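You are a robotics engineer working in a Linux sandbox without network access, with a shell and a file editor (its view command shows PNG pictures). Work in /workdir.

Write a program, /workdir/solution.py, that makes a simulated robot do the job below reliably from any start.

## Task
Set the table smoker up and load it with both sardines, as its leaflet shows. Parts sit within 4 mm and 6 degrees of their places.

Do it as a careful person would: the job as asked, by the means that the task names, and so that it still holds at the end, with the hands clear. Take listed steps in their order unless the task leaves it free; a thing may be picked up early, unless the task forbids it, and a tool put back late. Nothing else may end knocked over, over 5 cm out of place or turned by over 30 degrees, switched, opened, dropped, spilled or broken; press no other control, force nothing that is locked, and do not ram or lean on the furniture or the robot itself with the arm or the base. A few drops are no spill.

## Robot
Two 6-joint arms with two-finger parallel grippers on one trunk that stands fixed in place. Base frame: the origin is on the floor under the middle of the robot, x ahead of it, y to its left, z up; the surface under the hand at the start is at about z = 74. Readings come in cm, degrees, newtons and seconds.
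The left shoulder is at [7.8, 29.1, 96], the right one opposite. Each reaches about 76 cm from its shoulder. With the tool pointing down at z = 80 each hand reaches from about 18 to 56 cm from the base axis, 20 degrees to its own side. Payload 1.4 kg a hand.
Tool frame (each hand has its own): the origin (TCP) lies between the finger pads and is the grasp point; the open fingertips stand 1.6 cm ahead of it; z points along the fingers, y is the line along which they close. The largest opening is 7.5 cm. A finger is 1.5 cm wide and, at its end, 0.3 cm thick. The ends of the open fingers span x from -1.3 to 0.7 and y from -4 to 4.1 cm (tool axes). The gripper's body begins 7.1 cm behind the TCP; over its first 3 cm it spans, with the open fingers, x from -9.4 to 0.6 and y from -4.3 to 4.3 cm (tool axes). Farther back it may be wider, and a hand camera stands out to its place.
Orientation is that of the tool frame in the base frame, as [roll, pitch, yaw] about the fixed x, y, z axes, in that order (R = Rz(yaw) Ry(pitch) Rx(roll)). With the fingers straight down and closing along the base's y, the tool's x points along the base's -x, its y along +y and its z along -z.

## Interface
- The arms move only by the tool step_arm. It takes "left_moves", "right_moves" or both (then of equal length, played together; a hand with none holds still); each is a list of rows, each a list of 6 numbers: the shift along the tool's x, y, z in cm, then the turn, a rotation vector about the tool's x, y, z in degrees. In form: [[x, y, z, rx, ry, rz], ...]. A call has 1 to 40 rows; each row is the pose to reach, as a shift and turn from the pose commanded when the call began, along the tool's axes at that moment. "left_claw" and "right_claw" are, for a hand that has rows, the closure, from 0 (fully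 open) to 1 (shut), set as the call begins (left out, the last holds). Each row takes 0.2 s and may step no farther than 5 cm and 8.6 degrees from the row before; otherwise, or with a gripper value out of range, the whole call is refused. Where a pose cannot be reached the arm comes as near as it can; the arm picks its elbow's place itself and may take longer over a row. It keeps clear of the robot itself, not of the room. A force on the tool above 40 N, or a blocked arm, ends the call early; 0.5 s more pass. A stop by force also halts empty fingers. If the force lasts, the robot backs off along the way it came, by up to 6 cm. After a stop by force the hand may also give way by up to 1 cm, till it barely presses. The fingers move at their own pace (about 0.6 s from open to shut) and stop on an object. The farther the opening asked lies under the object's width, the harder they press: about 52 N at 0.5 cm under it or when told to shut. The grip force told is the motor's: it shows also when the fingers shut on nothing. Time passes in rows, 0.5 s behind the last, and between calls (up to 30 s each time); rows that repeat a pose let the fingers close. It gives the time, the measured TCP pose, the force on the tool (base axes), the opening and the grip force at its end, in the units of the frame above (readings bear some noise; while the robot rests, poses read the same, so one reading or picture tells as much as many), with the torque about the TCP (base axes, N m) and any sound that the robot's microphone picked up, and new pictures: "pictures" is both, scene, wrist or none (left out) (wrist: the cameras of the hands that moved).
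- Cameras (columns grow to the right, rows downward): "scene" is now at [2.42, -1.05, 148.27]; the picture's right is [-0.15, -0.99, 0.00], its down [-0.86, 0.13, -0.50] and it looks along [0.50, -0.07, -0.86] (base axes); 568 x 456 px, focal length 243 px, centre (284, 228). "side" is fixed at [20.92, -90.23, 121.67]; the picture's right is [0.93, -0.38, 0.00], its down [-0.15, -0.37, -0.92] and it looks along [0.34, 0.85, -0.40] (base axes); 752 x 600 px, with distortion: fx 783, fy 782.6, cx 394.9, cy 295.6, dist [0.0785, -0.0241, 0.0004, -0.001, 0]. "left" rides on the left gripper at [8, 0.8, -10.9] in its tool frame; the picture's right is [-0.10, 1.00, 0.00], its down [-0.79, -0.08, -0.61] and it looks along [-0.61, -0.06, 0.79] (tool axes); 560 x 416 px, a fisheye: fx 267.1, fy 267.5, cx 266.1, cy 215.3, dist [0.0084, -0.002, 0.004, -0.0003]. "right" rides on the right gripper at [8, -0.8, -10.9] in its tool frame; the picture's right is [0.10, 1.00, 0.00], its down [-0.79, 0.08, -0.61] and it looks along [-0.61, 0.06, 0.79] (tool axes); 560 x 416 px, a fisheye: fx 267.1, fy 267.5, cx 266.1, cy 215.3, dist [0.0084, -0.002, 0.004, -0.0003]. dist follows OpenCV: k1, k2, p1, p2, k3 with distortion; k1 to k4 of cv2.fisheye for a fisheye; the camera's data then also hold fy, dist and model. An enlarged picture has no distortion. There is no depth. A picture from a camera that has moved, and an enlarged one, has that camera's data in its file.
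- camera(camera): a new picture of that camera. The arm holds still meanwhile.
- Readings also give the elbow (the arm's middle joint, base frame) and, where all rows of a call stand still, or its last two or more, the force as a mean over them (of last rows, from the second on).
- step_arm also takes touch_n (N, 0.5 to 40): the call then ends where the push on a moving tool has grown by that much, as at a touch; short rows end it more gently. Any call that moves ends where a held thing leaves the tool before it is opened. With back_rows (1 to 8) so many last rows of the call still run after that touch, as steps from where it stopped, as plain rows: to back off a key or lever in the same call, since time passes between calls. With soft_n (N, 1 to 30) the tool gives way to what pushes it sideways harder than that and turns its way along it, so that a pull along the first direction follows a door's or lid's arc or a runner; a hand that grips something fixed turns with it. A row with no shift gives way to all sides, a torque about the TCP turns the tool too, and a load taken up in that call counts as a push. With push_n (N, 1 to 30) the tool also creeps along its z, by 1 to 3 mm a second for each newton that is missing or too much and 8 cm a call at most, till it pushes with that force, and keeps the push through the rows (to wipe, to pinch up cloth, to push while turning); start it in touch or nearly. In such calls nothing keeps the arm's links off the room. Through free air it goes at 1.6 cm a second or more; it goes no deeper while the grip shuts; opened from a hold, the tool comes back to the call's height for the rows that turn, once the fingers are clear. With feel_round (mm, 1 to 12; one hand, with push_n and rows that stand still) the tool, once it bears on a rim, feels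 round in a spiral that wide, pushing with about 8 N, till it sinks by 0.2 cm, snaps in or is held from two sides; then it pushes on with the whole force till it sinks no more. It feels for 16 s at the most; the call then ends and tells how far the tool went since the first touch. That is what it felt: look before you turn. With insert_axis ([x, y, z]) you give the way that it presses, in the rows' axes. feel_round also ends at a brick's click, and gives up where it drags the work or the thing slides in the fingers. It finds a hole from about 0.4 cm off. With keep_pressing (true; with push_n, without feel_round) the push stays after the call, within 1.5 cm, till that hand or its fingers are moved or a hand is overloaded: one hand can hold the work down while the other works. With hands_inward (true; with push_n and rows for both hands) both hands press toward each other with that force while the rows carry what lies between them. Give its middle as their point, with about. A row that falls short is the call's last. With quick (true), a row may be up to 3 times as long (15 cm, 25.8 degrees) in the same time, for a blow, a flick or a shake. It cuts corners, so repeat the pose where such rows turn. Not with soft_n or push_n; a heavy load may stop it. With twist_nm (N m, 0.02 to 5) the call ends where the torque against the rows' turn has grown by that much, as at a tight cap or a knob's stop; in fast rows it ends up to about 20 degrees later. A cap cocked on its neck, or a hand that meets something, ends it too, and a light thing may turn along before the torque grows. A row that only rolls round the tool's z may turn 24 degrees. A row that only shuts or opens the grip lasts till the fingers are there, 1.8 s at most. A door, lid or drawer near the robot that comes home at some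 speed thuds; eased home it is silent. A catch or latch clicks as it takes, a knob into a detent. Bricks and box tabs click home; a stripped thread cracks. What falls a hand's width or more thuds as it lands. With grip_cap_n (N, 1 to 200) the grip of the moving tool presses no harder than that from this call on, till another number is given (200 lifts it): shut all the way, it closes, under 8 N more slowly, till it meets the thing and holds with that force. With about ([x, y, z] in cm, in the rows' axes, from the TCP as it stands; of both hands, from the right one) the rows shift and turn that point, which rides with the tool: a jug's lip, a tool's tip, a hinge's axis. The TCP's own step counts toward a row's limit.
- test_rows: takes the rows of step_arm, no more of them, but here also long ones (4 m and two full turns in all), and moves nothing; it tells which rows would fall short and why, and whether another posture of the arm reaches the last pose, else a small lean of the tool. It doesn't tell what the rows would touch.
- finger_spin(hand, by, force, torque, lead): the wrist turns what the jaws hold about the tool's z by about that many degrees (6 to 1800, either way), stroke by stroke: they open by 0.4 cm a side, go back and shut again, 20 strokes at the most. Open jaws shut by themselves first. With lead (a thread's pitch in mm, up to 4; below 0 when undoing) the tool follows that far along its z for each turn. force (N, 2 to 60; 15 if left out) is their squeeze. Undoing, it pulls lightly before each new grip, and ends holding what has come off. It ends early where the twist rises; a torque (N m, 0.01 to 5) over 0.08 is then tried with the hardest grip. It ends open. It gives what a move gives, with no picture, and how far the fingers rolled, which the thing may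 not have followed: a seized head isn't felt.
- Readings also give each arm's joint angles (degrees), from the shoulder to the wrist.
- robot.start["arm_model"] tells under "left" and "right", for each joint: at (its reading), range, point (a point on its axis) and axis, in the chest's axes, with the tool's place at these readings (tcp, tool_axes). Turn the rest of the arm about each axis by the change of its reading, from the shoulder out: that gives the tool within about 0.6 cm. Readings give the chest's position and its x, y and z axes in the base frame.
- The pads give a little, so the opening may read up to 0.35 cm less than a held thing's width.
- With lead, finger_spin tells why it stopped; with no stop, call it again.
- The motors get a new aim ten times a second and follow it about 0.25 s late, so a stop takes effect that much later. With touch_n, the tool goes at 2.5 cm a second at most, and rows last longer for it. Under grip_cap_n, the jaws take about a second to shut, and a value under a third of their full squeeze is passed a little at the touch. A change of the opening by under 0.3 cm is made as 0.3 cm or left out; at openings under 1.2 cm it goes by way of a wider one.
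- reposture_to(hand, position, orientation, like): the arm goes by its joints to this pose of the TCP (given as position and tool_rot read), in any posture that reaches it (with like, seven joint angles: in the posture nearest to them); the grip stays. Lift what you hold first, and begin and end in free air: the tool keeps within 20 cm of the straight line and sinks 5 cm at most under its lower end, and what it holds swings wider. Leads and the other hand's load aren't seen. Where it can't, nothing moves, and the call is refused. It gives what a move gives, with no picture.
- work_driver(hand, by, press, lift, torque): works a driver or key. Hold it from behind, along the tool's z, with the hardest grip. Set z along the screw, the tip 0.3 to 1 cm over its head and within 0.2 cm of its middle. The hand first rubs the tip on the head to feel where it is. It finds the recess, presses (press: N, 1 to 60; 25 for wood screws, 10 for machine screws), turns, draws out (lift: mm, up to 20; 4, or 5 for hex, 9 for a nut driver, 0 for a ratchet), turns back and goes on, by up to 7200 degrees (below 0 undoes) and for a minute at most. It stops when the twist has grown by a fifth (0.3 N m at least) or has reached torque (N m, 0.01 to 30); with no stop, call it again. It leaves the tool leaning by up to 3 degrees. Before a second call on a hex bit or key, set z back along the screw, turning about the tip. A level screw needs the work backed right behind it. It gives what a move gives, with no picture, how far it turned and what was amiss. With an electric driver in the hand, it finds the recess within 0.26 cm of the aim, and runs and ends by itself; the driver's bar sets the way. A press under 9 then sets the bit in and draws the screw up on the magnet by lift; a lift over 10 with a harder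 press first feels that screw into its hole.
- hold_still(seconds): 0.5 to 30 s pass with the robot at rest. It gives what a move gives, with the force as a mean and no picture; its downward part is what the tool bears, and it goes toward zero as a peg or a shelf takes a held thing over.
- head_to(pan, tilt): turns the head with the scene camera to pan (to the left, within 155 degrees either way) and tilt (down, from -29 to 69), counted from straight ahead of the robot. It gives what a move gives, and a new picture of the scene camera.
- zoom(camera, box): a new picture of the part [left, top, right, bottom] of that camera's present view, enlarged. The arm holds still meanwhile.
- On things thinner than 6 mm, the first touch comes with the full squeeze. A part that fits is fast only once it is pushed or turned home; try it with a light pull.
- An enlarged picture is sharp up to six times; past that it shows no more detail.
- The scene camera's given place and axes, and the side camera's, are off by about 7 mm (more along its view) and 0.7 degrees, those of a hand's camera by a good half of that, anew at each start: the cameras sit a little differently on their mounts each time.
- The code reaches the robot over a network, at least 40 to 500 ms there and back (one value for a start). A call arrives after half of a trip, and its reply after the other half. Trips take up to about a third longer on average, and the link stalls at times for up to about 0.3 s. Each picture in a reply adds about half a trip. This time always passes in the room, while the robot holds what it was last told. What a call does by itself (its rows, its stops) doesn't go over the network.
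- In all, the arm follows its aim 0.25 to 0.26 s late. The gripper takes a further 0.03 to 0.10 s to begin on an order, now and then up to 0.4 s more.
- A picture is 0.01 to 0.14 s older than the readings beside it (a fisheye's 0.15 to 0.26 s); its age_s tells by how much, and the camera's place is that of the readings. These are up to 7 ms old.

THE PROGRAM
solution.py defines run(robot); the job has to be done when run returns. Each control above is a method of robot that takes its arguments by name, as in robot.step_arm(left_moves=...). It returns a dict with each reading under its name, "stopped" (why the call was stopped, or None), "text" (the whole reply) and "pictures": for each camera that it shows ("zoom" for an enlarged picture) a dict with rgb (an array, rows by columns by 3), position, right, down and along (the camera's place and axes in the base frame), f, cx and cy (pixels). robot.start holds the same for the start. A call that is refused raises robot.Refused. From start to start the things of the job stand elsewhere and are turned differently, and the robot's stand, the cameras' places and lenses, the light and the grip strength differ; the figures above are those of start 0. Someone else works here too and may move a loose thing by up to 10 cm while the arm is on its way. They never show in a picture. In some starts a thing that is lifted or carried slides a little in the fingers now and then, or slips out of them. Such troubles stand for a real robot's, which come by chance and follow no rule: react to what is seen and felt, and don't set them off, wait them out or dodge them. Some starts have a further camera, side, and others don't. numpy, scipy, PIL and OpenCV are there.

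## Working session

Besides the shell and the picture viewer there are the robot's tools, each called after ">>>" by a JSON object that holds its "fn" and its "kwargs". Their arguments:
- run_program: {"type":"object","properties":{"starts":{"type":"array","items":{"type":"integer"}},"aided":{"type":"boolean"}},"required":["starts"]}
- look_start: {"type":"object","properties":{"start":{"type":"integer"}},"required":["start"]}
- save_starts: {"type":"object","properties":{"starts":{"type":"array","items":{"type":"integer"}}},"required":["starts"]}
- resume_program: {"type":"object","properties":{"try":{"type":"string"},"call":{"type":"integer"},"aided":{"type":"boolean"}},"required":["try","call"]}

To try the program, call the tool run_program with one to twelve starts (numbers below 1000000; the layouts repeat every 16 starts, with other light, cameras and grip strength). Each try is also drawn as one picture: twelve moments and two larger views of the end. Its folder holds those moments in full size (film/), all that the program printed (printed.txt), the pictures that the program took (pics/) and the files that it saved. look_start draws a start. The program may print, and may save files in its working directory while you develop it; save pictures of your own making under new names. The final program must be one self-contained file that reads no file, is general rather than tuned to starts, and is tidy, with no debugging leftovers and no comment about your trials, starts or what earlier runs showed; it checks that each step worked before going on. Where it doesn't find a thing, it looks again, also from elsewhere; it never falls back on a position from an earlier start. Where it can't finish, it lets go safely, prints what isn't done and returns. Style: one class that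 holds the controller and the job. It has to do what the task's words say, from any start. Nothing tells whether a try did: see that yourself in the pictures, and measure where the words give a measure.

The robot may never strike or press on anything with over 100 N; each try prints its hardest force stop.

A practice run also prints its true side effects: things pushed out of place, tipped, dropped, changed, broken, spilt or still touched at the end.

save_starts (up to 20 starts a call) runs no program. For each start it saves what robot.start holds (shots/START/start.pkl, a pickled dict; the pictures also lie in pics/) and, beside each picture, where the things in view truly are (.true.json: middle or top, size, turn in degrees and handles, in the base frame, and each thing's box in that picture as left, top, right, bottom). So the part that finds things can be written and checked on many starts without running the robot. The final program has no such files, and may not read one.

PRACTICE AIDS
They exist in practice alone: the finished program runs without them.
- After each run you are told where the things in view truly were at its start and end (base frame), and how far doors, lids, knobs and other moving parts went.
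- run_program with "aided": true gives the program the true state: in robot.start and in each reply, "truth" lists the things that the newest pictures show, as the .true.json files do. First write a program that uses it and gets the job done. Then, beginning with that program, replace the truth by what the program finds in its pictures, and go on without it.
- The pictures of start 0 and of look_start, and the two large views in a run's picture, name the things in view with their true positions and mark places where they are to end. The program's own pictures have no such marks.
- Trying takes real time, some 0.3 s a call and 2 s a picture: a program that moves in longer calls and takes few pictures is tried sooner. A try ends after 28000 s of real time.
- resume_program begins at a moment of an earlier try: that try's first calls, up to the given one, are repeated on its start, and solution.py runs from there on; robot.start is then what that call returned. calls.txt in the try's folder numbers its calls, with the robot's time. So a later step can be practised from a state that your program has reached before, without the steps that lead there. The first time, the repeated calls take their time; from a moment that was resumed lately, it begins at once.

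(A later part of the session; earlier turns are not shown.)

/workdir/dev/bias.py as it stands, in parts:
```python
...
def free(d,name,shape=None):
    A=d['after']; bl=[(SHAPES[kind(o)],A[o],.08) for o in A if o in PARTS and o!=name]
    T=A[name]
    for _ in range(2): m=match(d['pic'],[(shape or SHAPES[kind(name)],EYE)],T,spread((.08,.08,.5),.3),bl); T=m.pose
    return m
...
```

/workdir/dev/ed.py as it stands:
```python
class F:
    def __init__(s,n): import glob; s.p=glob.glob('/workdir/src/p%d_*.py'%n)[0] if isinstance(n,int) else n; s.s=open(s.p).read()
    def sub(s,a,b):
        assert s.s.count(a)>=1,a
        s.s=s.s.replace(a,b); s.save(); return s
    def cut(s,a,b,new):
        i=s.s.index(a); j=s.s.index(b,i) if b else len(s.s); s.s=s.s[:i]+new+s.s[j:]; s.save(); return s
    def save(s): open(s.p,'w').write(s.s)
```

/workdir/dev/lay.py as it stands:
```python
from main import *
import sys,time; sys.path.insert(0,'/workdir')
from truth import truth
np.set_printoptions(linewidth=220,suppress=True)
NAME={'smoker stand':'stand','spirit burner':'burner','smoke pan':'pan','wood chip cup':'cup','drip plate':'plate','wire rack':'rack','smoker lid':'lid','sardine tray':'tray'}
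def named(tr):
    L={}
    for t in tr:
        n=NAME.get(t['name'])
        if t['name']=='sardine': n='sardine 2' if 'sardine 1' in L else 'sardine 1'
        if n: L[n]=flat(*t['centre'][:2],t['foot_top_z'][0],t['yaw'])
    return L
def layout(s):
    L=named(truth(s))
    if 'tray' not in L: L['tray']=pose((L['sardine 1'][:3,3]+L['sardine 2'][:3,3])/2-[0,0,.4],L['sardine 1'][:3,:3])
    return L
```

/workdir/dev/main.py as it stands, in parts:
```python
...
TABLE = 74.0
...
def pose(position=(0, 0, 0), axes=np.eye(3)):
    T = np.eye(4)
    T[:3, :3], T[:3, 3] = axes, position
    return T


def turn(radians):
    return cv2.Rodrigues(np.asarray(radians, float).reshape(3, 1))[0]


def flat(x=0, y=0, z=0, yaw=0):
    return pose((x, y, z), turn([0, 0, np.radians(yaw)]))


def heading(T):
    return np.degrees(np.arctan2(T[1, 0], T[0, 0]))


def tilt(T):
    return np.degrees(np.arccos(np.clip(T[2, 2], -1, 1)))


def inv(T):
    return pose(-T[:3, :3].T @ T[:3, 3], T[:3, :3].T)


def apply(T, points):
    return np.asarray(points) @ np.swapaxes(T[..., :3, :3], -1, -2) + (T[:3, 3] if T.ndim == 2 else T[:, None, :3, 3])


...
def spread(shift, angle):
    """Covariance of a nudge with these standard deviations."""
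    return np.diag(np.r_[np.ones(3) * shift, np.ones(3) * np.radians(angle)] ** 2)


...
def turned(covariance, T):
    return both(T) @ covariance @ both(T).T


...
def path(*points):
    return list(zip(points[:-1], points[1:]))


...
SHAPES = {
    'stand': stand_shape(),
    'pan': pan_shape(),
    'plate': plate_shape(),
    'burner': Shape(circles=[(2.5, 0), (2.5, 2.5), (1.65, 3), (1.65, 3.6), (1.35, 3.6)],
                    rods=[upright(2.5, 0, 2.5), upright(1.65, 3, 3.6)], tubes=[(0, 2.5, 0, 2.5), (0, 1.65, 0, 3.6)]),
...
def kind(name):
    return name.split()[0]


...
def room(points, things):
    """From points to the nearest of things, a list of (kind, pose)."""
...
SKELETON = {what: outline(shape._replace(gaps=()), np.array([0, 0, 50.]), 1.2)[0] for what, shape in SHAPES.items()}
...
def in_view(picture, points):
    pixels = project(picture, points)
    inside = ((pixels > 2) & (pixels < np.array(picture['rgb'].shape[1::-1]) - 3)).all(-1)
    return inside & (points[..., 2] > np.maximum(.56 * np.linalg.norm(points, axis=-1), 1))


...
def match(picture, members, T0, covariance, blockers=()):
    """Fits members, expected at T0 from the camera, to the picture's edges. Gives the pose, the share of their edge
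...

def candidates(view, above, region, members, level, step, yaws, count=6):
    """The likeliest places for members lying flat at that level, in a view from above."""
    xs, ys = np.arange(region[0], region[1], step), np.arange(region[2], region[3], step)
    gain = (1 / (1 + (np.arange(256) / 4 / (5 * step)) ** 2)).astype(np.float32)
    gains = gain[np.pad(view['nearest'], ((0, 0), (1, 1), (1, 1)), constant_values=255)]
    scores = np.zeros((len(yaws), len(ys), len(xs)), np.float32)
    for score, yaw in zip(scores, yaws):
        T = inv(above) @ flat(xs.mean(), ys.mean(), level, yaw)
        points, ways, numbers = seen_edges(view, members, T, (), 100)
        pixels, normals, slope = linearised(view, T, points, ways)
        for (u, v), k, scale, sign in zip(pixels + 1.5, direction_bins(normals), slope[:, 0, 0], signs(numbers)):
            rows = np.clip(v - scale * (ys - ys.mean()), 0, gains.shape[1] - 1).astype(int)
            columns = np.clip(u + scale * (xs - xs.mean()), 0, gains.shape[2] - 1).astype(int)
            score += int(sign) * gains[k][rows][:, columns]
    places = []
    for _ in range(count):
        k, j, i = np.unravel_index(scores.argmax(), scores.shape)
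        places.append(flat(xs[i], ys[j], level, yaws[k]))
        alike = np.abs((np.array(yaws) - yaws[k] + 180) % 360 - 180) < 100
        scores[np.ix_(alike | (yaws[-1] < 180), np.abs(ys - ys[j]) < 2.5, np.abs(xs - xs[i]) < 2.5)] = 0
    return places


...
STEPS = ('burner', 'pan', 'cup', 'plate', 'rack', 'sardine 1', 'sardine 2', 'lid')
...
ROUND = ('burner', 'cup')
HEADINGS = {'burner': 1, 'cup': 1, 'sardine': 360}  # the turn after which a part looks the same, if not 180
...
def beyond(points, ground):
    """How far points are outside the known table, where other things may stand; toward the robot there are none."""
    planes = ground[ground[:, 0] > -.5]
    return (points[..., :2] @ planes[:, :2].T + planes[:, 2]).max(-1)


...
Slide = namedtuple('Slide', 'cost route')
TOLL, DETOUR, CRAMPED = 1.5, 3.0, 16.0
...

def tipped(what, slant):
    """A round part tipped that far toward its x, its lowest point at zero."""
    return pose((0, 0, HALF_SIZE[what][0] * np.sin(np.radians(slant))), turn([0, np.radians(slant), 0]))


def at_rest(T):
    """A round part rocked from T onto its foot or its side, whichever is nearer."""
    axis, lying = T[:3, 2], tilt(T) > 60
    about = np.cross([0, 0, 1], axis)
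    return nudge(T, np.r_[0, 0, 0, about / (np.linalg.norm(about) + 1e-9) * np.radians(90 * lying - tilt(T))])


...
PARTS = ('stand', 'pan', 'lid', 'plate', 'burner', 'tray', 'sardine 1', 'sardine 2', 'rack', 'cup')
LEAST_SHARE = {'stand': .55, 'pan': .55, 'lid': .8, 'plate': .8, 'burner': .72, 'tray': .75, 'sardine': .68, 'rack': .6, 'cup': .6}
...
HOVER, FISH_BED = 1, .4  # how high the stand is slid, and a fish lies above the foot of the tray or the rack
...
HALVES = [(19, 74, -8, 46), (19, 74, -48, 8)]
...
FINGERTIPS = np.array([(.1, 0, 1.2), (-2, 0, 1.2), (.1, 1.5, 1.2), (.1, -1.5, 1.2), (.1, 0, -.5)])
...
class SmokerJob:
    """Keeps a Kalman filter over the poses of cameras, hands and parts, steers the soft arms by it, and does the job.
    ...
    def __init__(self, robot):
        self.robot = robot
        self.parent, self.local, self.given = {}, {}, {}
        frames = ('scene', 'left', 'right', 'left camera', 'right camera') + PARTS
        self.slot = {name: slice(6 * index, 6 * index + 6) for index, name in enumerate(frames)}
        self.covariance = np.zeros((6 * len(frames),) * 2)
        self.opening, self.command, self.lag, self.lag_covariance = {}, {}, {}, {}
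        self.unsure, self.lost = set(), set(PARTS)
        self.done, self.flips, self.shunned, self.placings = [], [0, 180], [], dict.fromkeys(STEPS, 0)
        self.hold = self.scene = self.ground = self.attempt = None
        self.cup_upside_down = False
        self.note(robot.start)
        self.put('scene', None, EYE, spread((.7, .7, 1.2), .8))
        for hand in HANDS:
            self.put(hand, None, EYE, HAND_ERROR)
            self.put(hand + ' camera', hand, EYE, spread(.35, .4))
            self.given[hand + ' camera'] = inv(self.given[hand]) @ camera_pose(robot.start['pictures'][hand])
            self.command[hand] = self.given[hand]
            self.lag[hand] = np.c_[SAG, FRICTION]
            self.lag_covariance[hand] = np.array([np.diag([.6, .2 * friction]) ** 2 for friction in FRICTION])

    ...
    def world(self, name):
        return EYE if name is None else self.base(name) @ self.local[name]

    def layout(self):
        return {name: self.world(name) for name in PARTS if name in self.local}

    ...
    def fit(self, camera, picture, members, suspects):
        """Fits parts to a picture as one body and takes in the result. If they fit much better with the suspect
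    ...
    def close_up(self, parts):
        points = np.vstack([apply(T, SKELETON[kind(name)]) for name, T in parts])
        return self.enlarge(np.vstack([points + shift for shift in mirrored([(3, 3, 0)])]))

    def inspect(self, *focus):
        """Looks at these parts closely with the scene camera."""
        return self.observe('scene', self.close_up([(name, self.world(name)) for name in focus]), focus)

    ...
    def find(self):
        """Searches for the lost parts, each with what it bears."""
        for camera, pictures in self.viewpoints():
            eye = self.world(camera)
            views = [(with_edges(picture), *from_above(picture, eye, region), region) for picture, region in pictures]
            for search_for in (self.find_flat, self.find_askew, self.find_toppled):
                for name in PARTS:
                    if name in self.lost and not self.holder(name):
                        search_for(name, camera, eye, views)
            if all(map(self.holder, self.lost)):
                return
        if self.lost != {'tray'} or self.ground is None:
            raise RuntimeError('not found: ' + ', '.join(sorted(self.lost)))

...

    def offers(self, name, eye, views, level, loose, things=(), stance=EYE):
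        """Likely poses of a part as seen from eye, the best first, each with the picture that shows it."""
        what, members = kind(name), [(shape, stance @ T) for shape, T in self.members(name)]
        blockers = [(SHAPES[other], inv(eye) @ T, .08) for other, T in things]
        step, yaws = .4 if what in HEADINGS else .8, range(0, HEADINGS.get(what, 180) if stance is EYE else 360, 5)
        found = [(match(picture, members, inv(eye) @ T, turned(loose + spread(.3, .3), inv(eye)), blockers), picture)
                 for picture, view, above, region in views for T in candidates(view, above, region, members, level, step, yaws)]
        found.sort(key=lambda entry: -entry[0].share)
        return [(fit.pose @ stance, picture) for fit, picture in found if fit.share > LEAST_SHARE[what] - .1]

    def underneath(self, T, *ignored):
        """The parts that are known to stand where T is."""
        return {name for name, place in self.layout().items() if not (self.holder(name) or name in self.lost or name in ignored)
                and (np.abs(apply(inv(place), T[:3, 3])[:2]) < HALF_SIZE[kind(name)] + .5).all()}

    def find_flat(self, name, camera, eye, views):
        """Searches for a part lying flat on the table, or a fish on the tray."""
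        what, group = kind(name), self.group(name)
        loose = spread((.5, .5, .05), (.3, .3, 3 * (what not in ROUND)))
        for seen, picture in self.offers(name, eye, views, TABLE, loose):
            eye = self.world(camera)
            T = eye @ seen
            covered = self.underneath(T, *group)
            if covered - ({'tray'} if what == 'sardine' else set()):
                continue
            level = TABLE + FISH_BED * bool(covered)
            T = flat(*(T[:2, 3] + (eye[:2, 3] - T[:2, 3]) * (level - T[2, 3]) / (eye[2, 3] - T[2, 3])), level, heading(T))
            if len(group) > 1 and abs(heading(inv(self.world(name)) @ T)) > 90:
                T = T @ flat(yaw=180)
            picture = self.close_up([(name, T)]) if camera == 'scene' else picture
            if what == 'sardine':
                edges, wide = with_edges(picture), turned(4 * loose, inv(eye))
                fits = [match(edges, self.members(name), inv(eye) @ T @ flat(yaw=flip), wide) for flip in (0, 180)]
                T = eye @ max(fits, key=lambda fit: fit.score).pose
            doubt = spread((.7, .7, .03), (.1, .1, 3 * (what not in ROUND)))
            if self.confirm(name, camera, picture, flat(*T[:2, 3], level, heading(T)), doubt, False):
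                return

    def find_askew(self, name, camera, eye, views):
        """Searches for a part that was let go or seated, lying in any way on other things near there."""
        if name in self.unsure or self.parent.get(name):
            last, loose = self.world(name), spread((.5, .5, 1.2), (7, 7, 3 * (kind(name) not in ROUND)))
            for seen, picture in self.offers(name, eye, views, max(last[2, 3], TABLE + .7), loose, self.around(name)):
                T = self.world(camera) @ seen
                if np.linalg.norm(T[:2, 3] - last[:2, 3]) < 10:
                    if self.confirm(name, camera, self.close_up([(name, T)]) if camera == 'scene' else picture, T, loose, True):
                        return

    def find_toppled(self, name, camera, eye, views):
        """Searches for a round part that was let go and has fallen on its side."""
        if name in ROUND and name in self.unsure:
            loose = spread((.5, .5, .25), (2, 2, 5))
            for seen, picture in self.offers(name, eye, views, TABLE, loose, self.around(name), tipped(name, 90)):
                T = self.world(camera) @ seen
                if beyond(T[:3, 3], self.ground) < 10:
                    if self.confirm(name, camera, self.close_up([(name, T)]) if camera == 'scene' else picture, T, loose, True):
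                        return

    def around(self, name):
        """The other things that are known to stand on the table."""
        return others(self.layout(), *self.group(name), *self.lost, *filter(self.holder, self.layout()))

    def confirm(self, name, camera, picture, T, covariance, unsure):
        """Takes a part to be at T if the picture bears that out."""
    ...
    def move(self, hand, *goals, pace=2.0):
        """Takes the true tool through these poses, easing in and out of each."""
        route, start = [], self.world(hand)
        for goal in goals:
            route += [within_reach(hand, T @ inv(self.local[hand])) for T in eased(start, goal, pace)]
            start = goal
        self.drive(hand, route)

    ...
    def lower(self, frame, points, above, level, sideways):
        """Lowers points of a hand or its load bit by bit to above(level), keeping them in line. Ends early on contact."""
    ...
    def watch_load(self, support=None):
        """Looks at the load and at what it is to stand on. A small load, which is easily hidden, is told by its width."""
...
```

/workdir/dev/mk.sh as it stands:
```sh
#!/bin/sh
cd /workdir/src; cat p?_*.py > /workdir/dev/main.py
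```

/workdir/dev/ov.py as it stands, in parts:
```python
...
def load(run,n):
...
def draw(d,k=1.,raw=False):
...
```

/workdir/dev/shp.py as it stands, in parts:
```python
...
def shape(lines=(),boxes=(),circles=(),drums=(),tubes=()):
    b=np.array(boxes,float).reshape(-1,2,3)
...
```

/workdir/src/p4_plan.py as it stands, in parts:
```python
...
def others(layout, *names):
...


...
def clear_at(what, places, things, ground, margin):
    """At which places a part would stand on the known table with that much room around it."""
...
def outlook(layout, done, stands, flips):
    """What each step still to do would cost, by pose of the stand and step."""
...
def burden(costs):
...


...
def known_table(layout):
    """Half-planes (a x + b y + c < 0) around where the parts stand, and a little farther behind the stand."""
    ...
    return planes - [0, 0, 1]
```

```bash
cd /workdir/dev; cat > t_slide.py <<'E'
from ov import *
import re,os
def job(run,n):
    d=pickle.load(open('/workdir/runs/%s/obs/%03d.pkl'%(run,n),'rb')); j=SmokerJob.__new__(SmokerJob); j.__dict__.update(pickle.loads(d['state'])); return j
def gap(L,done):
    for m in np.arange(0,4,.1):
        if not clear_at('stand',L['stand'][None],others(L,'stand',*done),np.array([[0,0,-1.]]),m)[0]: return m
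    return 4
if __name__=='__main__':
  for p in sorted(sum((glob.glob('/workdir/runs/%s*/trace.txt'%a) for a in sys.argv[1:]),[])):
    run=p.split('/')[-2]; lines=open(p).read().split('\n'); n=0
    for i,l in enumerate(lines):
        m=re.match(r'   #(\d+)',l)
        if m: n=int(m[1])
        if l.startswith('ARRANGED'):
            k=next(k for k in range(i,len(lines)) if lines[k].startswith('PICK')); n2=int(next(re.match(r'   #(\d+)',x)[1] for x in lines[k:] if x.startswith('   #')))
            if not os.path.exists('/workdir/runs/%s/obs/%03d.pkl'%(run,n)): continue
            a,b=job(run,n),job(run,n2); A,B=a.world('stand'),b.world('stand')
            print(run,l[9:],'shift %s yaw %.1f'%(np.round(B[:2,3]-A[:2,3],1),heading(inv(A)@B)),'gap %.1f -> %.1f'%(gap(a.layout(),a.done),gap(b.layout(),b.done)),'tray moved %.1f'%np.linalg.norm(a.world('tray')[:2,3]-b.world('tray')[:2,3]) if 'tray' in a.local else '')
E
OMP_NUM_THREADS=1 python t_slide.py 025 028 031
```

```text
025_start123 [61.7 -0.7] 93 -> [61.8 -0.6] 93 shift [-0.   0.1] yaw 0.1 gap 4.0 -> 4.0 tray moved 0.1
025_start123 [61.8 -0.6] 93 -> [58.4 -7.9] 37 shift [-0.2  0.3] yaw 1.7 gap 0.8 -> 0.6 tray moved 0.1
025_start123 [58.3 -8.0] 38 -> [55.4 -15.6] -7 shift [-0.2 -0.6] yaw 0.4 gap 0.8 -> 0.3 tray moved 0.1
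025_start45 [52.1 4.5] 82 -> [48.5 -3.8] 67 shift [-0.1  0.2] yaw 0.3 gap 1.0 -> 0.9 tray moved 0.0
025_start46 [53.8 -5.9] 116 -> [49.8 -6.1] 87 shift [ 0.  -0.1] yaw 0.4 gap 1.9 -> 2.0 tray moved 0.0
025_start47 [54.9 1.4] 0 -> [45.1 -5.8] 74 shift [-0.5 -0.7] yaw 0.1 gap 1.0 -> 0.2 tray moved 0.3
025_start48 [55.2 -4.8] 105 -> [50.1 -16.7] 45 shift [0.1 0.3] yaw -0.7 gap 1.4 -> 1.4 tray moved 0.1
025_start49 [50.7 5.2] 97 -> [45.2 -2.7] 157 shift [-0.3  0.8] yaw 0.3 gap 0.8 -> 0.9 tray moved 0.2
025_start50 [49.6 -5.1] 117 -> [42.6 -5.0] 87 shift [ 0.1 -0.1] yaw 0.0 gap 1.3 -> 1.5 tray moved 0.1
025_start52 [54.4 2.4] 179 -> [48.0 -6.5] -106 shift [ 0.1 -0.1] yaw 0.4 gap 1.3 -> 1.5 tray moved 0.1
025_start73 [57.3 0.3] 96 -> [53.5 -5.2] 58 shift [-0.1 -0.2] yaw 0.2 gap 1.2 -> 0.9 tray moved 0.1
025_start73 [53.5 -5.3] 58 -> [53.5 -6.5] 45 shift [-0.   0.1] yaw 0.2 gap 0.7 -> 0.7 tray moved 0.0
025_start74 [57.6 -7.6] 102 -> [53.2 -15.9] 163 shift [-0.3  0.5] yaw 0.4 gap 1.0 -> 0.5 tray moved 0.2
028_start53 [51.3 4.7] 98 -> [43.2 -5.5] 68 shift [-0.3 -0.3] yaw 0.3 gap 0.6 -> 0.8 tray moved 0.2
028_start54 [53.3 6.8] 83 -> [48.1 -3.2] 68 shift [-0.2 -0.1] yaw -0.2 gap 2.4 -> 2.2 tray moved 0.1
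028_start55 [58.2 -8.1] 88 -> [56.0 -25.9] -2 shift [-2.2 -2. ] yaw 1.3 gap 1.0 -> 0.0 tray moved 0.3
028_start56 [50.9 3.7] 86 -> [44.9 2.1] 85 shift [-0.1 -0.2] yaw -0.4 gap 0.3 -> 0.3 tray moved 0.1
028_start56 [44.8 2.0] 85 -> [45.8 3.8] 85 shift [-0.2 -0. ] yaw -0.1 gap 1.2 -> 1.0 tray moved 0.1
028_start60 [55.6 -5.6] 82 -> [49.5 -11.1] 80 shift [-0.  0.] yaw -0.3 gap 0.4 -> 0.4 tray moved 0.0
028_start61 [51.2 4.4] 82 -> [47.3 -4.2] 67 shift [ 0.  -0.2] yaw 0.5 gap 1.0 -> 0.9 tray moved 0.0
028_start62 [52.9 -5.5] 96 -> [53.6 -10.5] 167 shift [ 0.6 -0.7] yaw 0.4 gap 1.7 -> 1.3 tray moved 0.3
028_start63 [55.2 1.0] -0 -> [45.6 -7.0] 74 shift [-0.6 -1.5] yaw -0.6 gap 1.0 -> 0.4 tray moved 0.2
028_start64 [53.4 -3.2] 106 -> [49.3 -13.9] 76 shift [-0.4 -0.8] yaw 0.2 gap 1.0 -> 0.5 tray moved 0.2
028_start67 [47.7 4.5] 85 -> [45.8 -4.6] 85 shift [-0.1 -0.1] yaw 0.4 gap 1.5 -> 1.4 tray moved 0.1
028_start89 [56.7 1.2] 76 -> [52.5 -5.7] 47 shift [-0.3  0.3] yaw 0.8 gap 0.9 -> 0.5 tray moved 0.1
028_start90 [58.9 -9.2] 109 -> [53.3 -14.0] 51 shift [-0.6  0.5] yaw 0.3 gap 1.6 -> 2.0 tray moved 0.0
031_start65 [52.7 5.7] 97 -> [47.3 3.7] 97 shift [-0.  -0.2] yaw -0.2 gap 2.1 -> 2.0 tray moved 0.1
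031_start66 [49.7 -5.6] 116 -> [42.4 -6.0] 86 shift [0. 0.] yaw -0.3 gap 1.1 -> 1.1 tray moved 0.0
031_start68 [54.1 1.7] 178 -> [46.2 -6.7] -106 shift [-1.5 -0.4] yaw -2.5 gap 1.1 -> 0.6 tray moved 1.0
031_start69 [44.3 -5.3] 33 -> [42.7 -8.7] 18 shift [0.3 0.2] yaw 0.4 gap 2.9 -> 3.0 tray moved 0.1
031_start70 [54.9 6.6] 83 -> [46.6 -5.0] 54 shift [0.1 1.3] yaw 1.7 gap 0.7 -> 0.3 tray moved 0.1
031_start71 [58.0 -15.6] 117 -> [54.4 -20.5] 44 shift [0.1 0.1] yaw 0.4 gap 0.9 -> 1.1 tray moved 0.1
031_start72 [51.0 4.0] 86 -> [45.3 2.4] 85 shift [-0.1 -0.1] yaw -0.4 gap 0.6 -> 0.4 tray moved 0.1
031_start76 [55.7 -5.5] 81 -> [50.0 -10.6] 81 shift [0. 0.] yaw -0.1 gap 0.7 -> 0.7 tray moved 0.1
031_start77 [52.1 4.5] 82 -> [48.1 -4.0] 66 shift [-0.2 -0. ] yaw -0.4 gap 0.9 -> 0.7 tray moved 0.1
031_start78 [53.7 -8.3] 147 -> [49.9 -6.6] 72 shift [-0.2  0.1] yaw -0.1 gap 1.0 -> 0.8 tray moved 0.1
031_start79 [53.4 1.5] 0 -> [44.2 -5.0] 75 shift [-0.9  0.2] yaw -1.0 gap 1.3 -> 0.8 tray moved 0.2
031_start80 [54.7 -4.3] 105 -> [49.5 -16.4] 46 shift [-0.3  0.1] yaw 0.7 gap 1.4 -> 1.2 tray moved 0.1
```

```bash
cd /workdir/dev; cat > _e.py <<'E'
from ed import F
F(4).sub("('stand', (3, 3, 0))","('stand', (9.8, 6.4, 0))")
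F(4).sub("""    stay = Slide(burden(outlook(layout, done, start[None], flips)[0])[0], [])
""","""    stay = Slide(burden(outlook(layout, done, start[None], flips)[0])[0] + 2 * DETOUR * (tilt(start) > 2), [])
""").sub("""    routes, queue = {}, [(0., (0, 0, 0), [])]
""","""    tight = dict(zip(free, ~clear_at('stand', np.reshape(list(free.values()), (-1, 4, 4)), things, ground, 1.8)))
    routes, queue = {}, [(0., (0, 0, 0), [])]
""").sub("(length + np.linalg.norm(step), after, route + [after])","(length + np.linalg.norm(step) + tight[after], after, route + [after])"
).sub("effort = TOLL + .1 * np.array([routes[cell][0] for cell in ends])","effort = TOLL + np.array([.1 * routes[cell][0] + .6 * tight[cell] for cell in ends])")
F(5).sub("""            for goal in route:
                self.move(hand, flat(z=HOVER) @ goal @ grasp.pose, pace=.8)
                self.watch_load()
            self.lower(hand, FINGERTIPS, lambda height: flat(z=height) @ route[-1] @ grasp.pose, -.2, 1)
""","""            lead = np.zeros(2)
            for goal in route + route[-1:]:
                self.move(hand, flat(*lead, HOVER) @ goal @ grasp.pose, pace=.8)
                self.watch_load(closely=True)
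                lead = np.clip(lead + .5 * (goal - self.world('stand'))[:2, 3], -1, 1)
            self.lower(hand, FINGERTIPS, lambda height: flat(z=height) @ route[-1] @ grasp.pose, -.2, 1)
""").sub("def watch_load(self, support=None):","def watch_load(self, support=None, closely=False):").sub("""        if support:
            self.inspect(name""","""        if support or closely:
            self.inspect(name""")
E
python _e.py; sh mk.sh; grep -n "FOOT\[" ../src/*.py | cut -c1-160; cat replay.py | head -40; cat t_top3.py
```

```text
../src/p5_job.py:590:        (support, _, gates, clearance, _, bias), foot, shift = SEATS[what], FOOT[what], (0, 0)
../src/p5_job.py:638:        self.lower(name, FOOT[kind(name)], lambda height: flat(z=height) @ goal, -.1, .4)
../src/p5_job.py:736:            if np.abs(self.miss(name, FOOT[what], lane) @ lane[:3, 1]).max() > .55:
../src/p5_job.py:839:        foot = FOOT[kind(name)]
"""replay.py run [-v] [first last]: runs the estimator over a recorded tape"""
import sys,glob
from tracer import *
def replay(folder,verbose=False,first=0,last=9999,save=None):
    tape,cams=pickle.load(open(folder+'/tape.pkl','rb'))
    class R: start=dict(tape[0][1][0],pictures={h:dict(position=[0,0,0],right=[1,0,0],down=[0,1,0],along=[0,0,1]) for h in HANDS})
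    class J(SmokerJob):
        jumps=[]; inobs=False
        def doubt(s,n,c):
            if s.inobs and np.any(c): s.jumps.append(n)
            super().doubt(n,c)
    j=J(R); errs=[]; on=first==0
    for h in HANDS: j.given[h+' camera']=cams[h]
    for op,a,x in tape[6:]:
        if not on:
            if op=='observe' and a[1]>=first:
                for k,v in pickle.loads(pickle.load(open(folder+'/obs/%03d.pkl'%a[1],'rb'))['state']).items(): setattr(j,k,v)
                on=True
            else: continue
        j.unsure=set(x['unsure']); j.lost=set(x.get('lost',())); j.done=x.get('done',j.done)
        if x['given_scene'] is not None: j.given['scene']=x['given_scene']
        for n in set(j.local)-x['known']: del j.local[n]
        if op=='note': j.note(*a)
        elif op=='put':
            n,par,T,c,old=a
            if old is not None and n in j.local: T=j.relative(par,n)[0]@inv(old)@T
            j.put(n,par,T,c)
        elif op=='observe':
            cam,n,focus,truth=a
            if n>last: break
            p=pickle.load(open(folder+'/obs/%03d.pkl'%n,'rb'))['picture']; p['rgb']=cv2.imdecode(p['rgb'],1)
            j.jumps=[]; j.inobs=True; focus0=focus or ["stand"]; b=j.relative(cam,focus0[0])[0]; sh=j.observe(cam,p,focus); j.inobs=False
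            e=rel_error(j,truth,*focus[:2]) if len(focus)>=2 and kind(focus[0]) in SEATS else None
            if e and cam=='scene': errs.append((n,focus[0],e[0]))
            if verbose or j.jumps: print('#%d'%n,cam[0],' '.join('%s%s%.0f'%(k[:3],'*' if k in focus else ' ',100*v*LEAST_SHARE[kind(k)]) for k,v in sh.items() if k in focus or v<.6),'J'*bool(j.jumps),*j.jumps,six(between(b,j.relative(cam,focus0[0])[0])),'err'+f(e[0]) if e else '')
            if save and n in save: save[n]=dict(picture=p,after={k:inv(j.world(cam))@j.world(k) for k in j.local},opening=dict(j.opening))
        else: getattr(j,op)(*a)
    return errs
if __name__=='__main__':
    a=[x for x in sys.argv[1:] if x!='-v']; folder=sorted(glob.glob('/workdir/runs/%s*'%a[0]),key=len)[0]
from lay import *
def lean(T): return -round(np.degrees(np.arctan2(T[2,0],-T[2,2])))
for s in map(int,sys.argv[1:]):
    L=layout(s); g=known_table(L)
    txt='%d (%.0f %.0f)'%(s,*L['cup'][:2,3]); t=time.time()
    for i in range(5):
        was=tilt(L['cup'])
        p=righting('cup',L,g,())
        if p.cost==np.inf: txt+=' INF'; break
        txt+=' | %.1f %s %d>%d at %.0f %.0f slant %.0f'%(p.cost,p.hand[0],lean(L['cup']@p.grasp.pose),lean(p.goal@p.grasp.pose),*p.goal[:2,3],tilt(p.goal))
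        L['cup']=p.goal
        if was<60 and tilt(p.goal)>60:
            z=p.goal[:3,2]; L['cup']=flat(*p.goal[:2,3],TABLE,np.degrees(np.arctan2(z[1],z[0])))@tipped('cup',90)@CUP_OVER
        if was>60 and tilt(p.goal)<60: break
    print(txt,'%.0fs'%(time.time()-t),flush=True)
```

```bash
cd /workdir/dev; cat > _e.py <<'E'
from ed import F
F(4).cut("def tipped(what, slant):","def at_rest(T):",'''def tipped(what, roll, pitch=0):
    """A part tipped that far about its x and its y, its lowest point at zero."""
    T = pose(axes=turn(np.radians([roll, pitch, 0])))
    return flat(z=-apply(T, SKELETON[what])[:, 2].min()) @ T


def tumbles(what):
    """Ways in which a part may lie after a fall, other than flat."""
    if what in ROUND:
        return [tipped(what, roll) for roll in (30, 90)]
    if what == 'sardine':
        return [tipped(what, 0, pitch) for pitch in (-20, 20)]
    return [tipped(what, roll) for roll in (20, 40, 60, 85, 155, 175)] + [tipped(what, 0, pitch) for pitch in (18, 36)]


def could_rest(what, T, things):
    """Whether a part at T is borne by the table or by things, and isn't sunk into them."""
    points = apply(T, SKELETON[what])
    gaps = np.minimum(room(points, things), points[:, 2] - TABLE)
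    return -1 < gaps.min() < 2 and (gaps == 0).mean() < .5


''')
F(5).cut("    def offers(self, name","    def underneath(self",'''    def offers(self, name, eye, views, stances, loose, things=()):
        """Likely poses of a part as seen from eye, the best first, each with the picture that shows it.
        Stances are its poses before it is turned about the upright and shifted along the table."""
        what, members, found = kind(name), self.members(name), []
        blockers = [(SHAPES[other], inv(eye) @ T, .08) for other, T in things]
        for (picture, view, above, region), stance in itertools.product(views, stances):
            step, yaws = .4 if what in HEADINGS else .8, range(0, 360 if tilt(stance) else HEADINGS.get(what, 180), 5)
            for place in candidates(view, above, region, [(shape, stance @ T) for shape, T in members], step, yaws):
                T = inv(eye) @ place @ stance
                ray = np.r_[T[:3, 3], 0, 0, 0] / np.linalg.norm(T[:3, 3])
                covariance = turned(loose + spread(.3, .3), inv(eye)) + 3 * loose[2, 2] * np.outer(ray, ray)
                found.append((match(picture, members, T, covariance, blockers), picture))
        found.sort(key=lambda entry: -entry[0].share)
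        return [(fit.pose, picture) for fit, picture in found if fit.share > LEAST_SHARE[what] - .1]

''').sub("self.offers(name, eye, views, TABLE, loose):","self.offers(name, eye, views, [flat(z=TABLE)], loose):"
).cut("    def find_askew(self","    def around(self",'''    def find_askew(self, name, camera, eye, views):
        """Searches for a part that was let go or seated, lying on other things near there."""
        if name in self.unsure or self.parent.get(name):
            self.find_near(name, camera, eye, views, [flat(z=max(self.world(name)[2, 3], TABLE + .7))], 10)

    def find_tumbled(self, name, camera, eye, views):
        """Searches for a part that was let go and has come to rest aslant or overturned, on the table or in the pan."""
        if name in self.unsure:
            levels = [TABLE + .3] + [self.world('pan')[2, 3] + 2.5] * ('pan' in self.done)
            self.find_near(name, camera, eye, views, [flat(z=level) @ T for level in levels for T in tumbles(kind(name))], 26)

    def find_near(self, name, camera, eye, views, stances, reach):
        last, things = self.world(name)[:2, 3], self.around(name)
        loose = spread((.5, .5, 1.2), (7, 7, 3))
        low, high = np.repeat(last - reach, 2), np.repeat(last + reach, 2)
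        views = [(*view, np.clip(region, low, high)) for *view, region in views]
        for seen, picture in self.offers(name, eye, [view for view in views if np.diff(view[-1])[::2].min() > 2], stances, loose, things):
            T = self.world(camera) @ seen
            if beyond(T[:3, 3], self.ground) < 10 and could_rest(kind(name), T, things):
                if self.confirm(name, camera, self.close_up([(name, T)]) if camera == 'scene' else picture, T, loose, True):
                    return

''').sub("self.find_askew, self.find_toppled","self.find_askew, self.find_tumbled")
F(3).sub("def candidates(view, above, region, members, level, step, yaws, count=6):","def candidates(view, above, region, members, step, yaws, count=6):"
).sub('"""The likeliest places for members lying flat at that level, in a view from above."""','"""The likeliest ways to turn members about the upright and shift them along the table, in a view from above."""'
).sub("flat(xs.mean(), ys.mean(), level, yaw)","flat(xs.mean(), ys.mean(), 0, yaw)").sub("flat(xs[i], ys[j], level, yaws[k])","flat(xs[i], ys[j], 0, yaws[k])")
E
python _e.py; sh mk.sh; grep -n "self.ground" main.py | head -30 | cut -c1-150; for r in 66 78; do grep -n "^   #1[01][0-9]\|^DROP" ../runs/031_start$r/trace.txt | sed -n 8,22p | cut -c1-100; done
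```

```text
966:        self.hold = self.scene = self.ground = self.attempt = None
1187:        if self.lost != {'tray'} or self.ground is None:
1254:            if beyond(T[:3, 3], self.ground) < 10 and could_rest(kind(name), T, things):
1354:            unknown *= beyond(swept, self.ground) > 2
1625:        cost, route = best_slide(layout, self.done, self.ground, self.flips)
1626:        neighbour = cost > CRAMPED and clearing(layout, self.done, self.ground, self.flips, cost)
1665:            return self.shift(name, righting(name, layout, self.ground, self.shunned))
1675:        plan = transfer(name, layout, goal, rise(name), self.ground, self.shunned)
1679:            first = stopover(name, layout, goal, self.ground, self.shunned)
1683:            plan = transfer(name, {**layout, name: self.nearest_seat(name)}, goal, 0, self.ground, self.shunned)
1750:            self.put_down(resting_place(name, self.layout(), self.ground, hand, grasp._replace(pose=inv(self.local[name])), origin))
1752:        if self.ground is None:
1753:            self.ground = known_table(self.layout())
353:   #106 s pan*91 sta*83 pla*88 [.14 -.01 -.03][-0.0 0.0 -0.0] err[.07 .20 .19]-0.1
354:DROP plate from 90.2 [42.2 -5.9 87.6]
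359:   #107 r pla*68 [-.27 -1.01 .24][-1.5 -1.1 -0.9] 
361:   #108 s pla 34  
362:   #109 s pla 33  
363:   #110 s pla*14 [.00 .00 -.00][0.0 0.0 0.0] 
364:   #111 s pla 2 pan*67 sta*83 [.00 -.00 -.00][0.0 0.0 -0.0] err[-.02 .08 -.05]0.0
366:   #112 l pla 16  
368:   #113 l   
371:   #114 r   
373:   #115 r pla 41  
377:   #116 s pla 35  
378:   #117 s pla 37  
379:   #118 s pla*11 [-.00 .00 -.00][0.0 0.0 0.0] 
380:   #119 s pla 4 pan*69 sta*85 [-.00 .00 -.00][0.0 0.0 -0.0] err[-.01 .08 -.05]0.0
390:   #106 r pla*96 [-.03 .20 .02][-0.0 -0.1 0.1] 
397:   #107 r pla*97 [-.01 -.19 .02][0.1 0.1 0.1] 
400:   #108 r pla*92 [.05 -.03 .02][0.1 0.2 0.4] 
402:DROP plate from 91.7 [54.0 -16.9 87.1]
407:   #109 r pla*17 [.38 -.55 .57][-0.8 0.6 -1.0] 
409:   #110 s   
410:   #111 s pla 10  
411:   #112 s pla*14 [.00 .00 .00][0.0 -0.0 0.0] 
412:   #113 s pla*34 [-.00 -.00 .00][0.0 -0.0 -0.0] 
414:   #114 l pla 17  
416:   #115 l pla 11  
419:   #116 r   
421:   #117 r pla 19  
425:   #118 s   
426:   #119 s pla 10  
```

```bash
cd /workdir/dev; cat > t_find.py <<'E'
"""t_find.py run n [name]: search with the two overviews n, n+1"""
import sys,time,pickle
from ov import *
np.set_printoptions(linewidth=200,suppress=True,precision=1)
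def rebuilt(run,n):
    d=load(run,n); j=SmokerJob.__new__(SmokerJob); j.__dict__.update(pickle.loads(d['state']))
    frames=('scene','left','right','left camera','right camera')+PARTS
    j.slot={name:slice(6*i,6*i+6) for i,name in enumerate(frames)}; j.cup_upside_down=False; j.shunned=[]; j.flips=[0,180]; j.hold=None; j.placings=dict.fromkeys(STEPS,0)
    e=pickle.loads(load(run,25)['state']) if glob.glob('/workdir/runs/%s*/obs/025.pkl'%run) else None
    k=SmokerJob.__new__(SmokerJob); k.__dict__.update(e); j.ground=known_table(k.layout())
    return j
def search_with(run,n,name=None,verbose=True):
    j=rebuilt(run,n); pics=[load(run,n+i)['picture'] for i in (0,1)]
    if name: j.lost.add(name); j.unsure.add(name)
    j.viewpoints=lambda:iter([('scene',list(zip(pics,HALVES)))])
    j.close_up=lambda parts:max(pics,key=lambda p:in_view(p,apply(inv(j.world('scene'))@parts[0][1],SKELETON[kind(parts[0][0])]*1.2)).mean())
    c=j.confirm
    def confirm(name,camera,picture,T,cov,unsure):
        r=c(name,camera,picture,T,cov,unsure)
        if verbose: print('  confirm',name,T[:3,3],'%.0f tilt %.0f'%(heading(T),tilt(T)),r)
        return r
    j.confirm=confirm; lost=set(j.lost); t=time.time()
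    try: j.find()
    except RuntimeError as e: print(e)
    for name in lost-j.lost: T=j.world(name); print(run,name,'at',apply(T,[0,0,1.7]),'heading %.0f tilt %.0f'%(heading(T),tilt(T)),'%.0f s'%(time.time()-t))
    return j,pics
if __name__=='__main__':
    j,pics=search_with(sys.argv[1],int(sys.argv[2]),*sys.argv[3:])
    ims=[draw(dict(picture=p,after={n:inv(j.world('scene'))@j.world(n) for n in j.local},opening=j.opening)) for p in pics]
    h=max(i.shape[0] for i in ims); cv2.imwrite('/workdir/v/f_%s.png'%sys.argv[1],np.hstack([np.pad(i,((0,h-i.shape[0]),(0,0),(0,0))) for i in ims])[...,::-1])
E
export OMP_NUM_THREADS=1; (python t_find.py 031_start66 108 > /tmp/a.txt 2>&1 &  python t_find.py 031_start78 110 > /tmp/b.txt 2>&1; wait); cat /tmp/a.txt /tmp/b.txt
```

```text
  confirm plate [41.9 -9.6 84.1] 85 tilt 25 True
031_start66 plate at [42.  -8.9 85.5] heading 85 tilt 25 40 s
  confirm plate [47.4 -7.4 88.3] 73 tilt 1 False
  confirm plate [ 53.7 -32.8  77.1] 24 tilt 177 True
031_start78 plate at [ 53.7 -32.8  75.4] heading 24 tilt 177 37 s
```

```bash
cd /workdir/dev; cat > t_finds.py <<'E'
from t_find import *
import re,os,tracer
cases=[]
for p in sorted(sum((glob.glob('/workdir/runs/%s*/trace.txt'%a) for a in ('025','028','030','031')),[])):
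    run=p.split('/')[-2]; lines=open(p).read().split('\n')
    for i,l in enumerate(lines):
        if l.startswith('DROP') and 'stand' not in l:
            n=next((int(re.match(r'   #(\d+)',x)[1]) for x in lines[i:] if re.match(r'   #\d+ s',x)),None)
            cases.append((run,n,l[5:].split(' from')[0]))
for run,n,name in cases[int(sys.argv[1])::2]:
    if not os.path.exists('/workdir/runs/%s/obs/%03d.pkl'%(run,n)): continue
    tape=pickle.load(open('/workdir/runs/%s/tape.pkl'%run,'rb'))[0]
    tr=[t for op,a,x in tape if op=='observe' and a[1] in (n,n+1) for t in a[3] or () if tracer.NAME.get(t['name'])==kind(name)]
    print(run,n,name,'true',{(*t['centre'],t['yaw'],t.get('tilt',0)) for t in tr},flush=True)
    search_with(run,n,name)
E
export OMP_NUM_THREADS=1; (python t_finds.py 0 > /tmp/a.txt 2>&1 &  python t_finds.py 1 > /tmp/b.txt 2>&1; wait); cat /tmp/a.txt /tmp/b.txt | cut -c1-170
```

```text
025_start45 70 cup true {(29.6, -7.1, 75.0, -98.0, 0)}
  confirm cup [29.7 -7.3 74. ] -0 tilt 0 True
025_start45 cup at [29.7 -7.3 75.7] heading -0 tilt 0 2 s
025_start47 78 cup true {(38.0, -5.4, 75.5, -171.0, 166)}
  confirm cup [38.7 -5.2 74. ] 0 tilt 0 True
025_start47 cup at [38.8 -5.2 75.7] heading 0 tilt 0 2 s
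028_start55 195 plate true {(54.8, -40.4, 75.7, -6.0, 0)}
  confirm plate [ 54.8 -40.5  73.7] 174 tilt 0 True
028_start55 plate at [ 54.8 -40.5  75.4] heading 174 tilt 0 4 s
028_start64 259 sardine 2 true {(53.0, -15.9, 85.4, -104.0, 0), (46.4, 3.6, 74.8, -103.0, 0)}
  confirm sardine 2 [ 60.5 -19.2  74. ] -103 tilt 0 False
  confirm sardine 2 [45.8  3.9 74. ] -103 tilt 0 True
028_start64 sardine 2 at [45.8  4.  75.7] heading -101 tilt 0 5 s
028_start67 156 sardine 1 true {(33.6, -2.2, 75.2, -100.0, 0), (42.5, -4.2, 85.5, -105.0, 163)}
  confirm sardine 1 [36.1 -3.3 74. ] 78 tilt 0 False
  confirm sardine 1 [34.  -2.5 74.4] -99 tilt 0 False
  confirm sardine 1 [38.3 -1.8 74. ] -102 tilt 0 False
  confirm sardine 1 [55.4 -3.5 83. ] 95 tilt 3 False
  confirm sardine 1 [54.4 -6.7 84.7] 99 tilt 1 False
  confirm sardine 1 [53.4 -0.8 83.9] 73 tilt 10 False
  confirm sardine 1 [43.4 -4.1 84.4] 62 tilt 15 True
028_start67 sardine 1 at [43.8 -3.7 86.1] heading 63 tilt 15 19 s
028_start90 128 plate true {(58.5, -34.8, 75.7, -46.0, 0)}
  confirm plate [ 58.7 -34.3  74. ] 134 tilt 0 True
028_start90 plate at [ 58.7 -34.2  75.7] heading 134 tilt 0 2 s
030_start67 66 sardine 2 true {(47.3, -3.6, 85.6, 78.0, 31), (42.6, -4.1, 85.3, 84.0, 167)}
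  confirm sardine 2 [ 62.7 -10.6  74. ] -94 tilt 0 False
  confirm sardine 2 [38.3 -2.5 74. ] 79 tilt 0 False
  confirm sardine 2 [38.3 -2.  74. ] 81 tilt 0 False
  confirm sardine 2 [52.6 -2.4 85.7] -93 tilt 7 False
  confirm sardine 2 [45.9  4.  85.3] -5 tilt 8 False
  confirm sardine 2 [61.1 -6.3 76.6] 82 tilt 19 False
  confirm sardine 2 [54.2 -7.1 83.9] 79 tilt 16 False
  confirm sardine 2 [61.2 -3.8 76.1] 75 tilt 23 False
  confirm sardine 2 [46.8  4.3 84.4] -3 tilt 14 False
  confirm sardine 2 [60.   0.7 77.3] 96 tilt 20 False
  confirm sardine 2 [54.7  0.4 83.9] 97 tilt 23 False
  confirm sardine 2 [53.9  0.2 84.8] 59 tilt 23 False
  confirm sardine 2 [37.4 -1.1 76.3] 90 tilt 15 False
not found: sardine 2
031_start68 187 plate true {(45.7, -7.2, 82.7, -109.0, 4)}
  confirm plate [42.6 -8.4 89.1] 71 tilt 4 False
  confirm plate [40.1 -7.7 86.9] 72 tilt 4 False
  confirm plate [37.5 -7.  87.5] 69 tilt 59 True
031_start68 plate at [38.9 -7.5 88.2] heading 69 tilt 59 42 s
025_start45 135 rack true {(36.7, -23.5, 75.5, -85.0, 0)}
  confirm rack [ 36.7 -23.7  74. ] 95 tilt 0 True
025_start45 rack at [ 36.7 -23.6  75.7] heading 95 tilt 0 3 s
028_start54 206 lid true {(35.4, 30.6, 75.9, 90.0, 0)}
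  confirm lid [34.8 31.2 74. ] 90 tilt 0 True
028_start54 lid at [34.8 31.1 75.7] heading 90 tilt 0 3 s
028_start64 126 plate true {(56.3, -33.9, 75.7, -75.0, 0)}
  confirm plate [ 55.7 -33.6  74. ] 105 tilt 0 True
028_start64 plate at [ 55.7 -33.7  75.7] heading 105 tilt 0 2 s
028_start67 48 pan true {(52.1, 29.9, 77.9, 78.0, 0)}
  confirm pan [52.8 29.8 74. ] 78 tilt 0 True
028_start67 pan at [52.8 29.8 75.7] heading 78 tilt 0 3 s
028_start90 96 cup true {(38.0, -18.0, 75.0, -90.0, 0)}
  confirm cup [ 38.2 -17.6  74. ] -0 tilt 0 True
028_start90 cup at [ 38.2 -17.6  75.7] heading -0 tilt 0 2 s
030_start67 7 sardine 1 true {(33.6, -2.2, 75.2, -100.0, 0), (43.3, -4.5, 85.3, 99.0, 167)}
  confirm sardine 1 [63.1 -7.1 74. ] -89 tilt 0 True
030_start67 sardine 1 at [61.8 -5.  75.7] heading -92 tilt 0 5 s
031_start66 108 plate true {(42.5, -8.8, 85.3, -95.0, 24)}
  confirm plate [41.9 -9.6 84.1] 85 tilt 25 True
031_start66 plate at [42.  -8.9 85.5] heading 85 tilt 25 37 s
031_start78 110 plate true {(53.0, -33.3, 75.7, -156.0, 180)}
  confirm plate [47.4 -7.4 88.3] 73 tilt 1 False
  confirm plate [ 53.7 -32.8  77.1] 24 tilt 177 True
031_start78 plate at [ 53.7 -32.8  75.4] heading 24 tilt 177 41 s
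```

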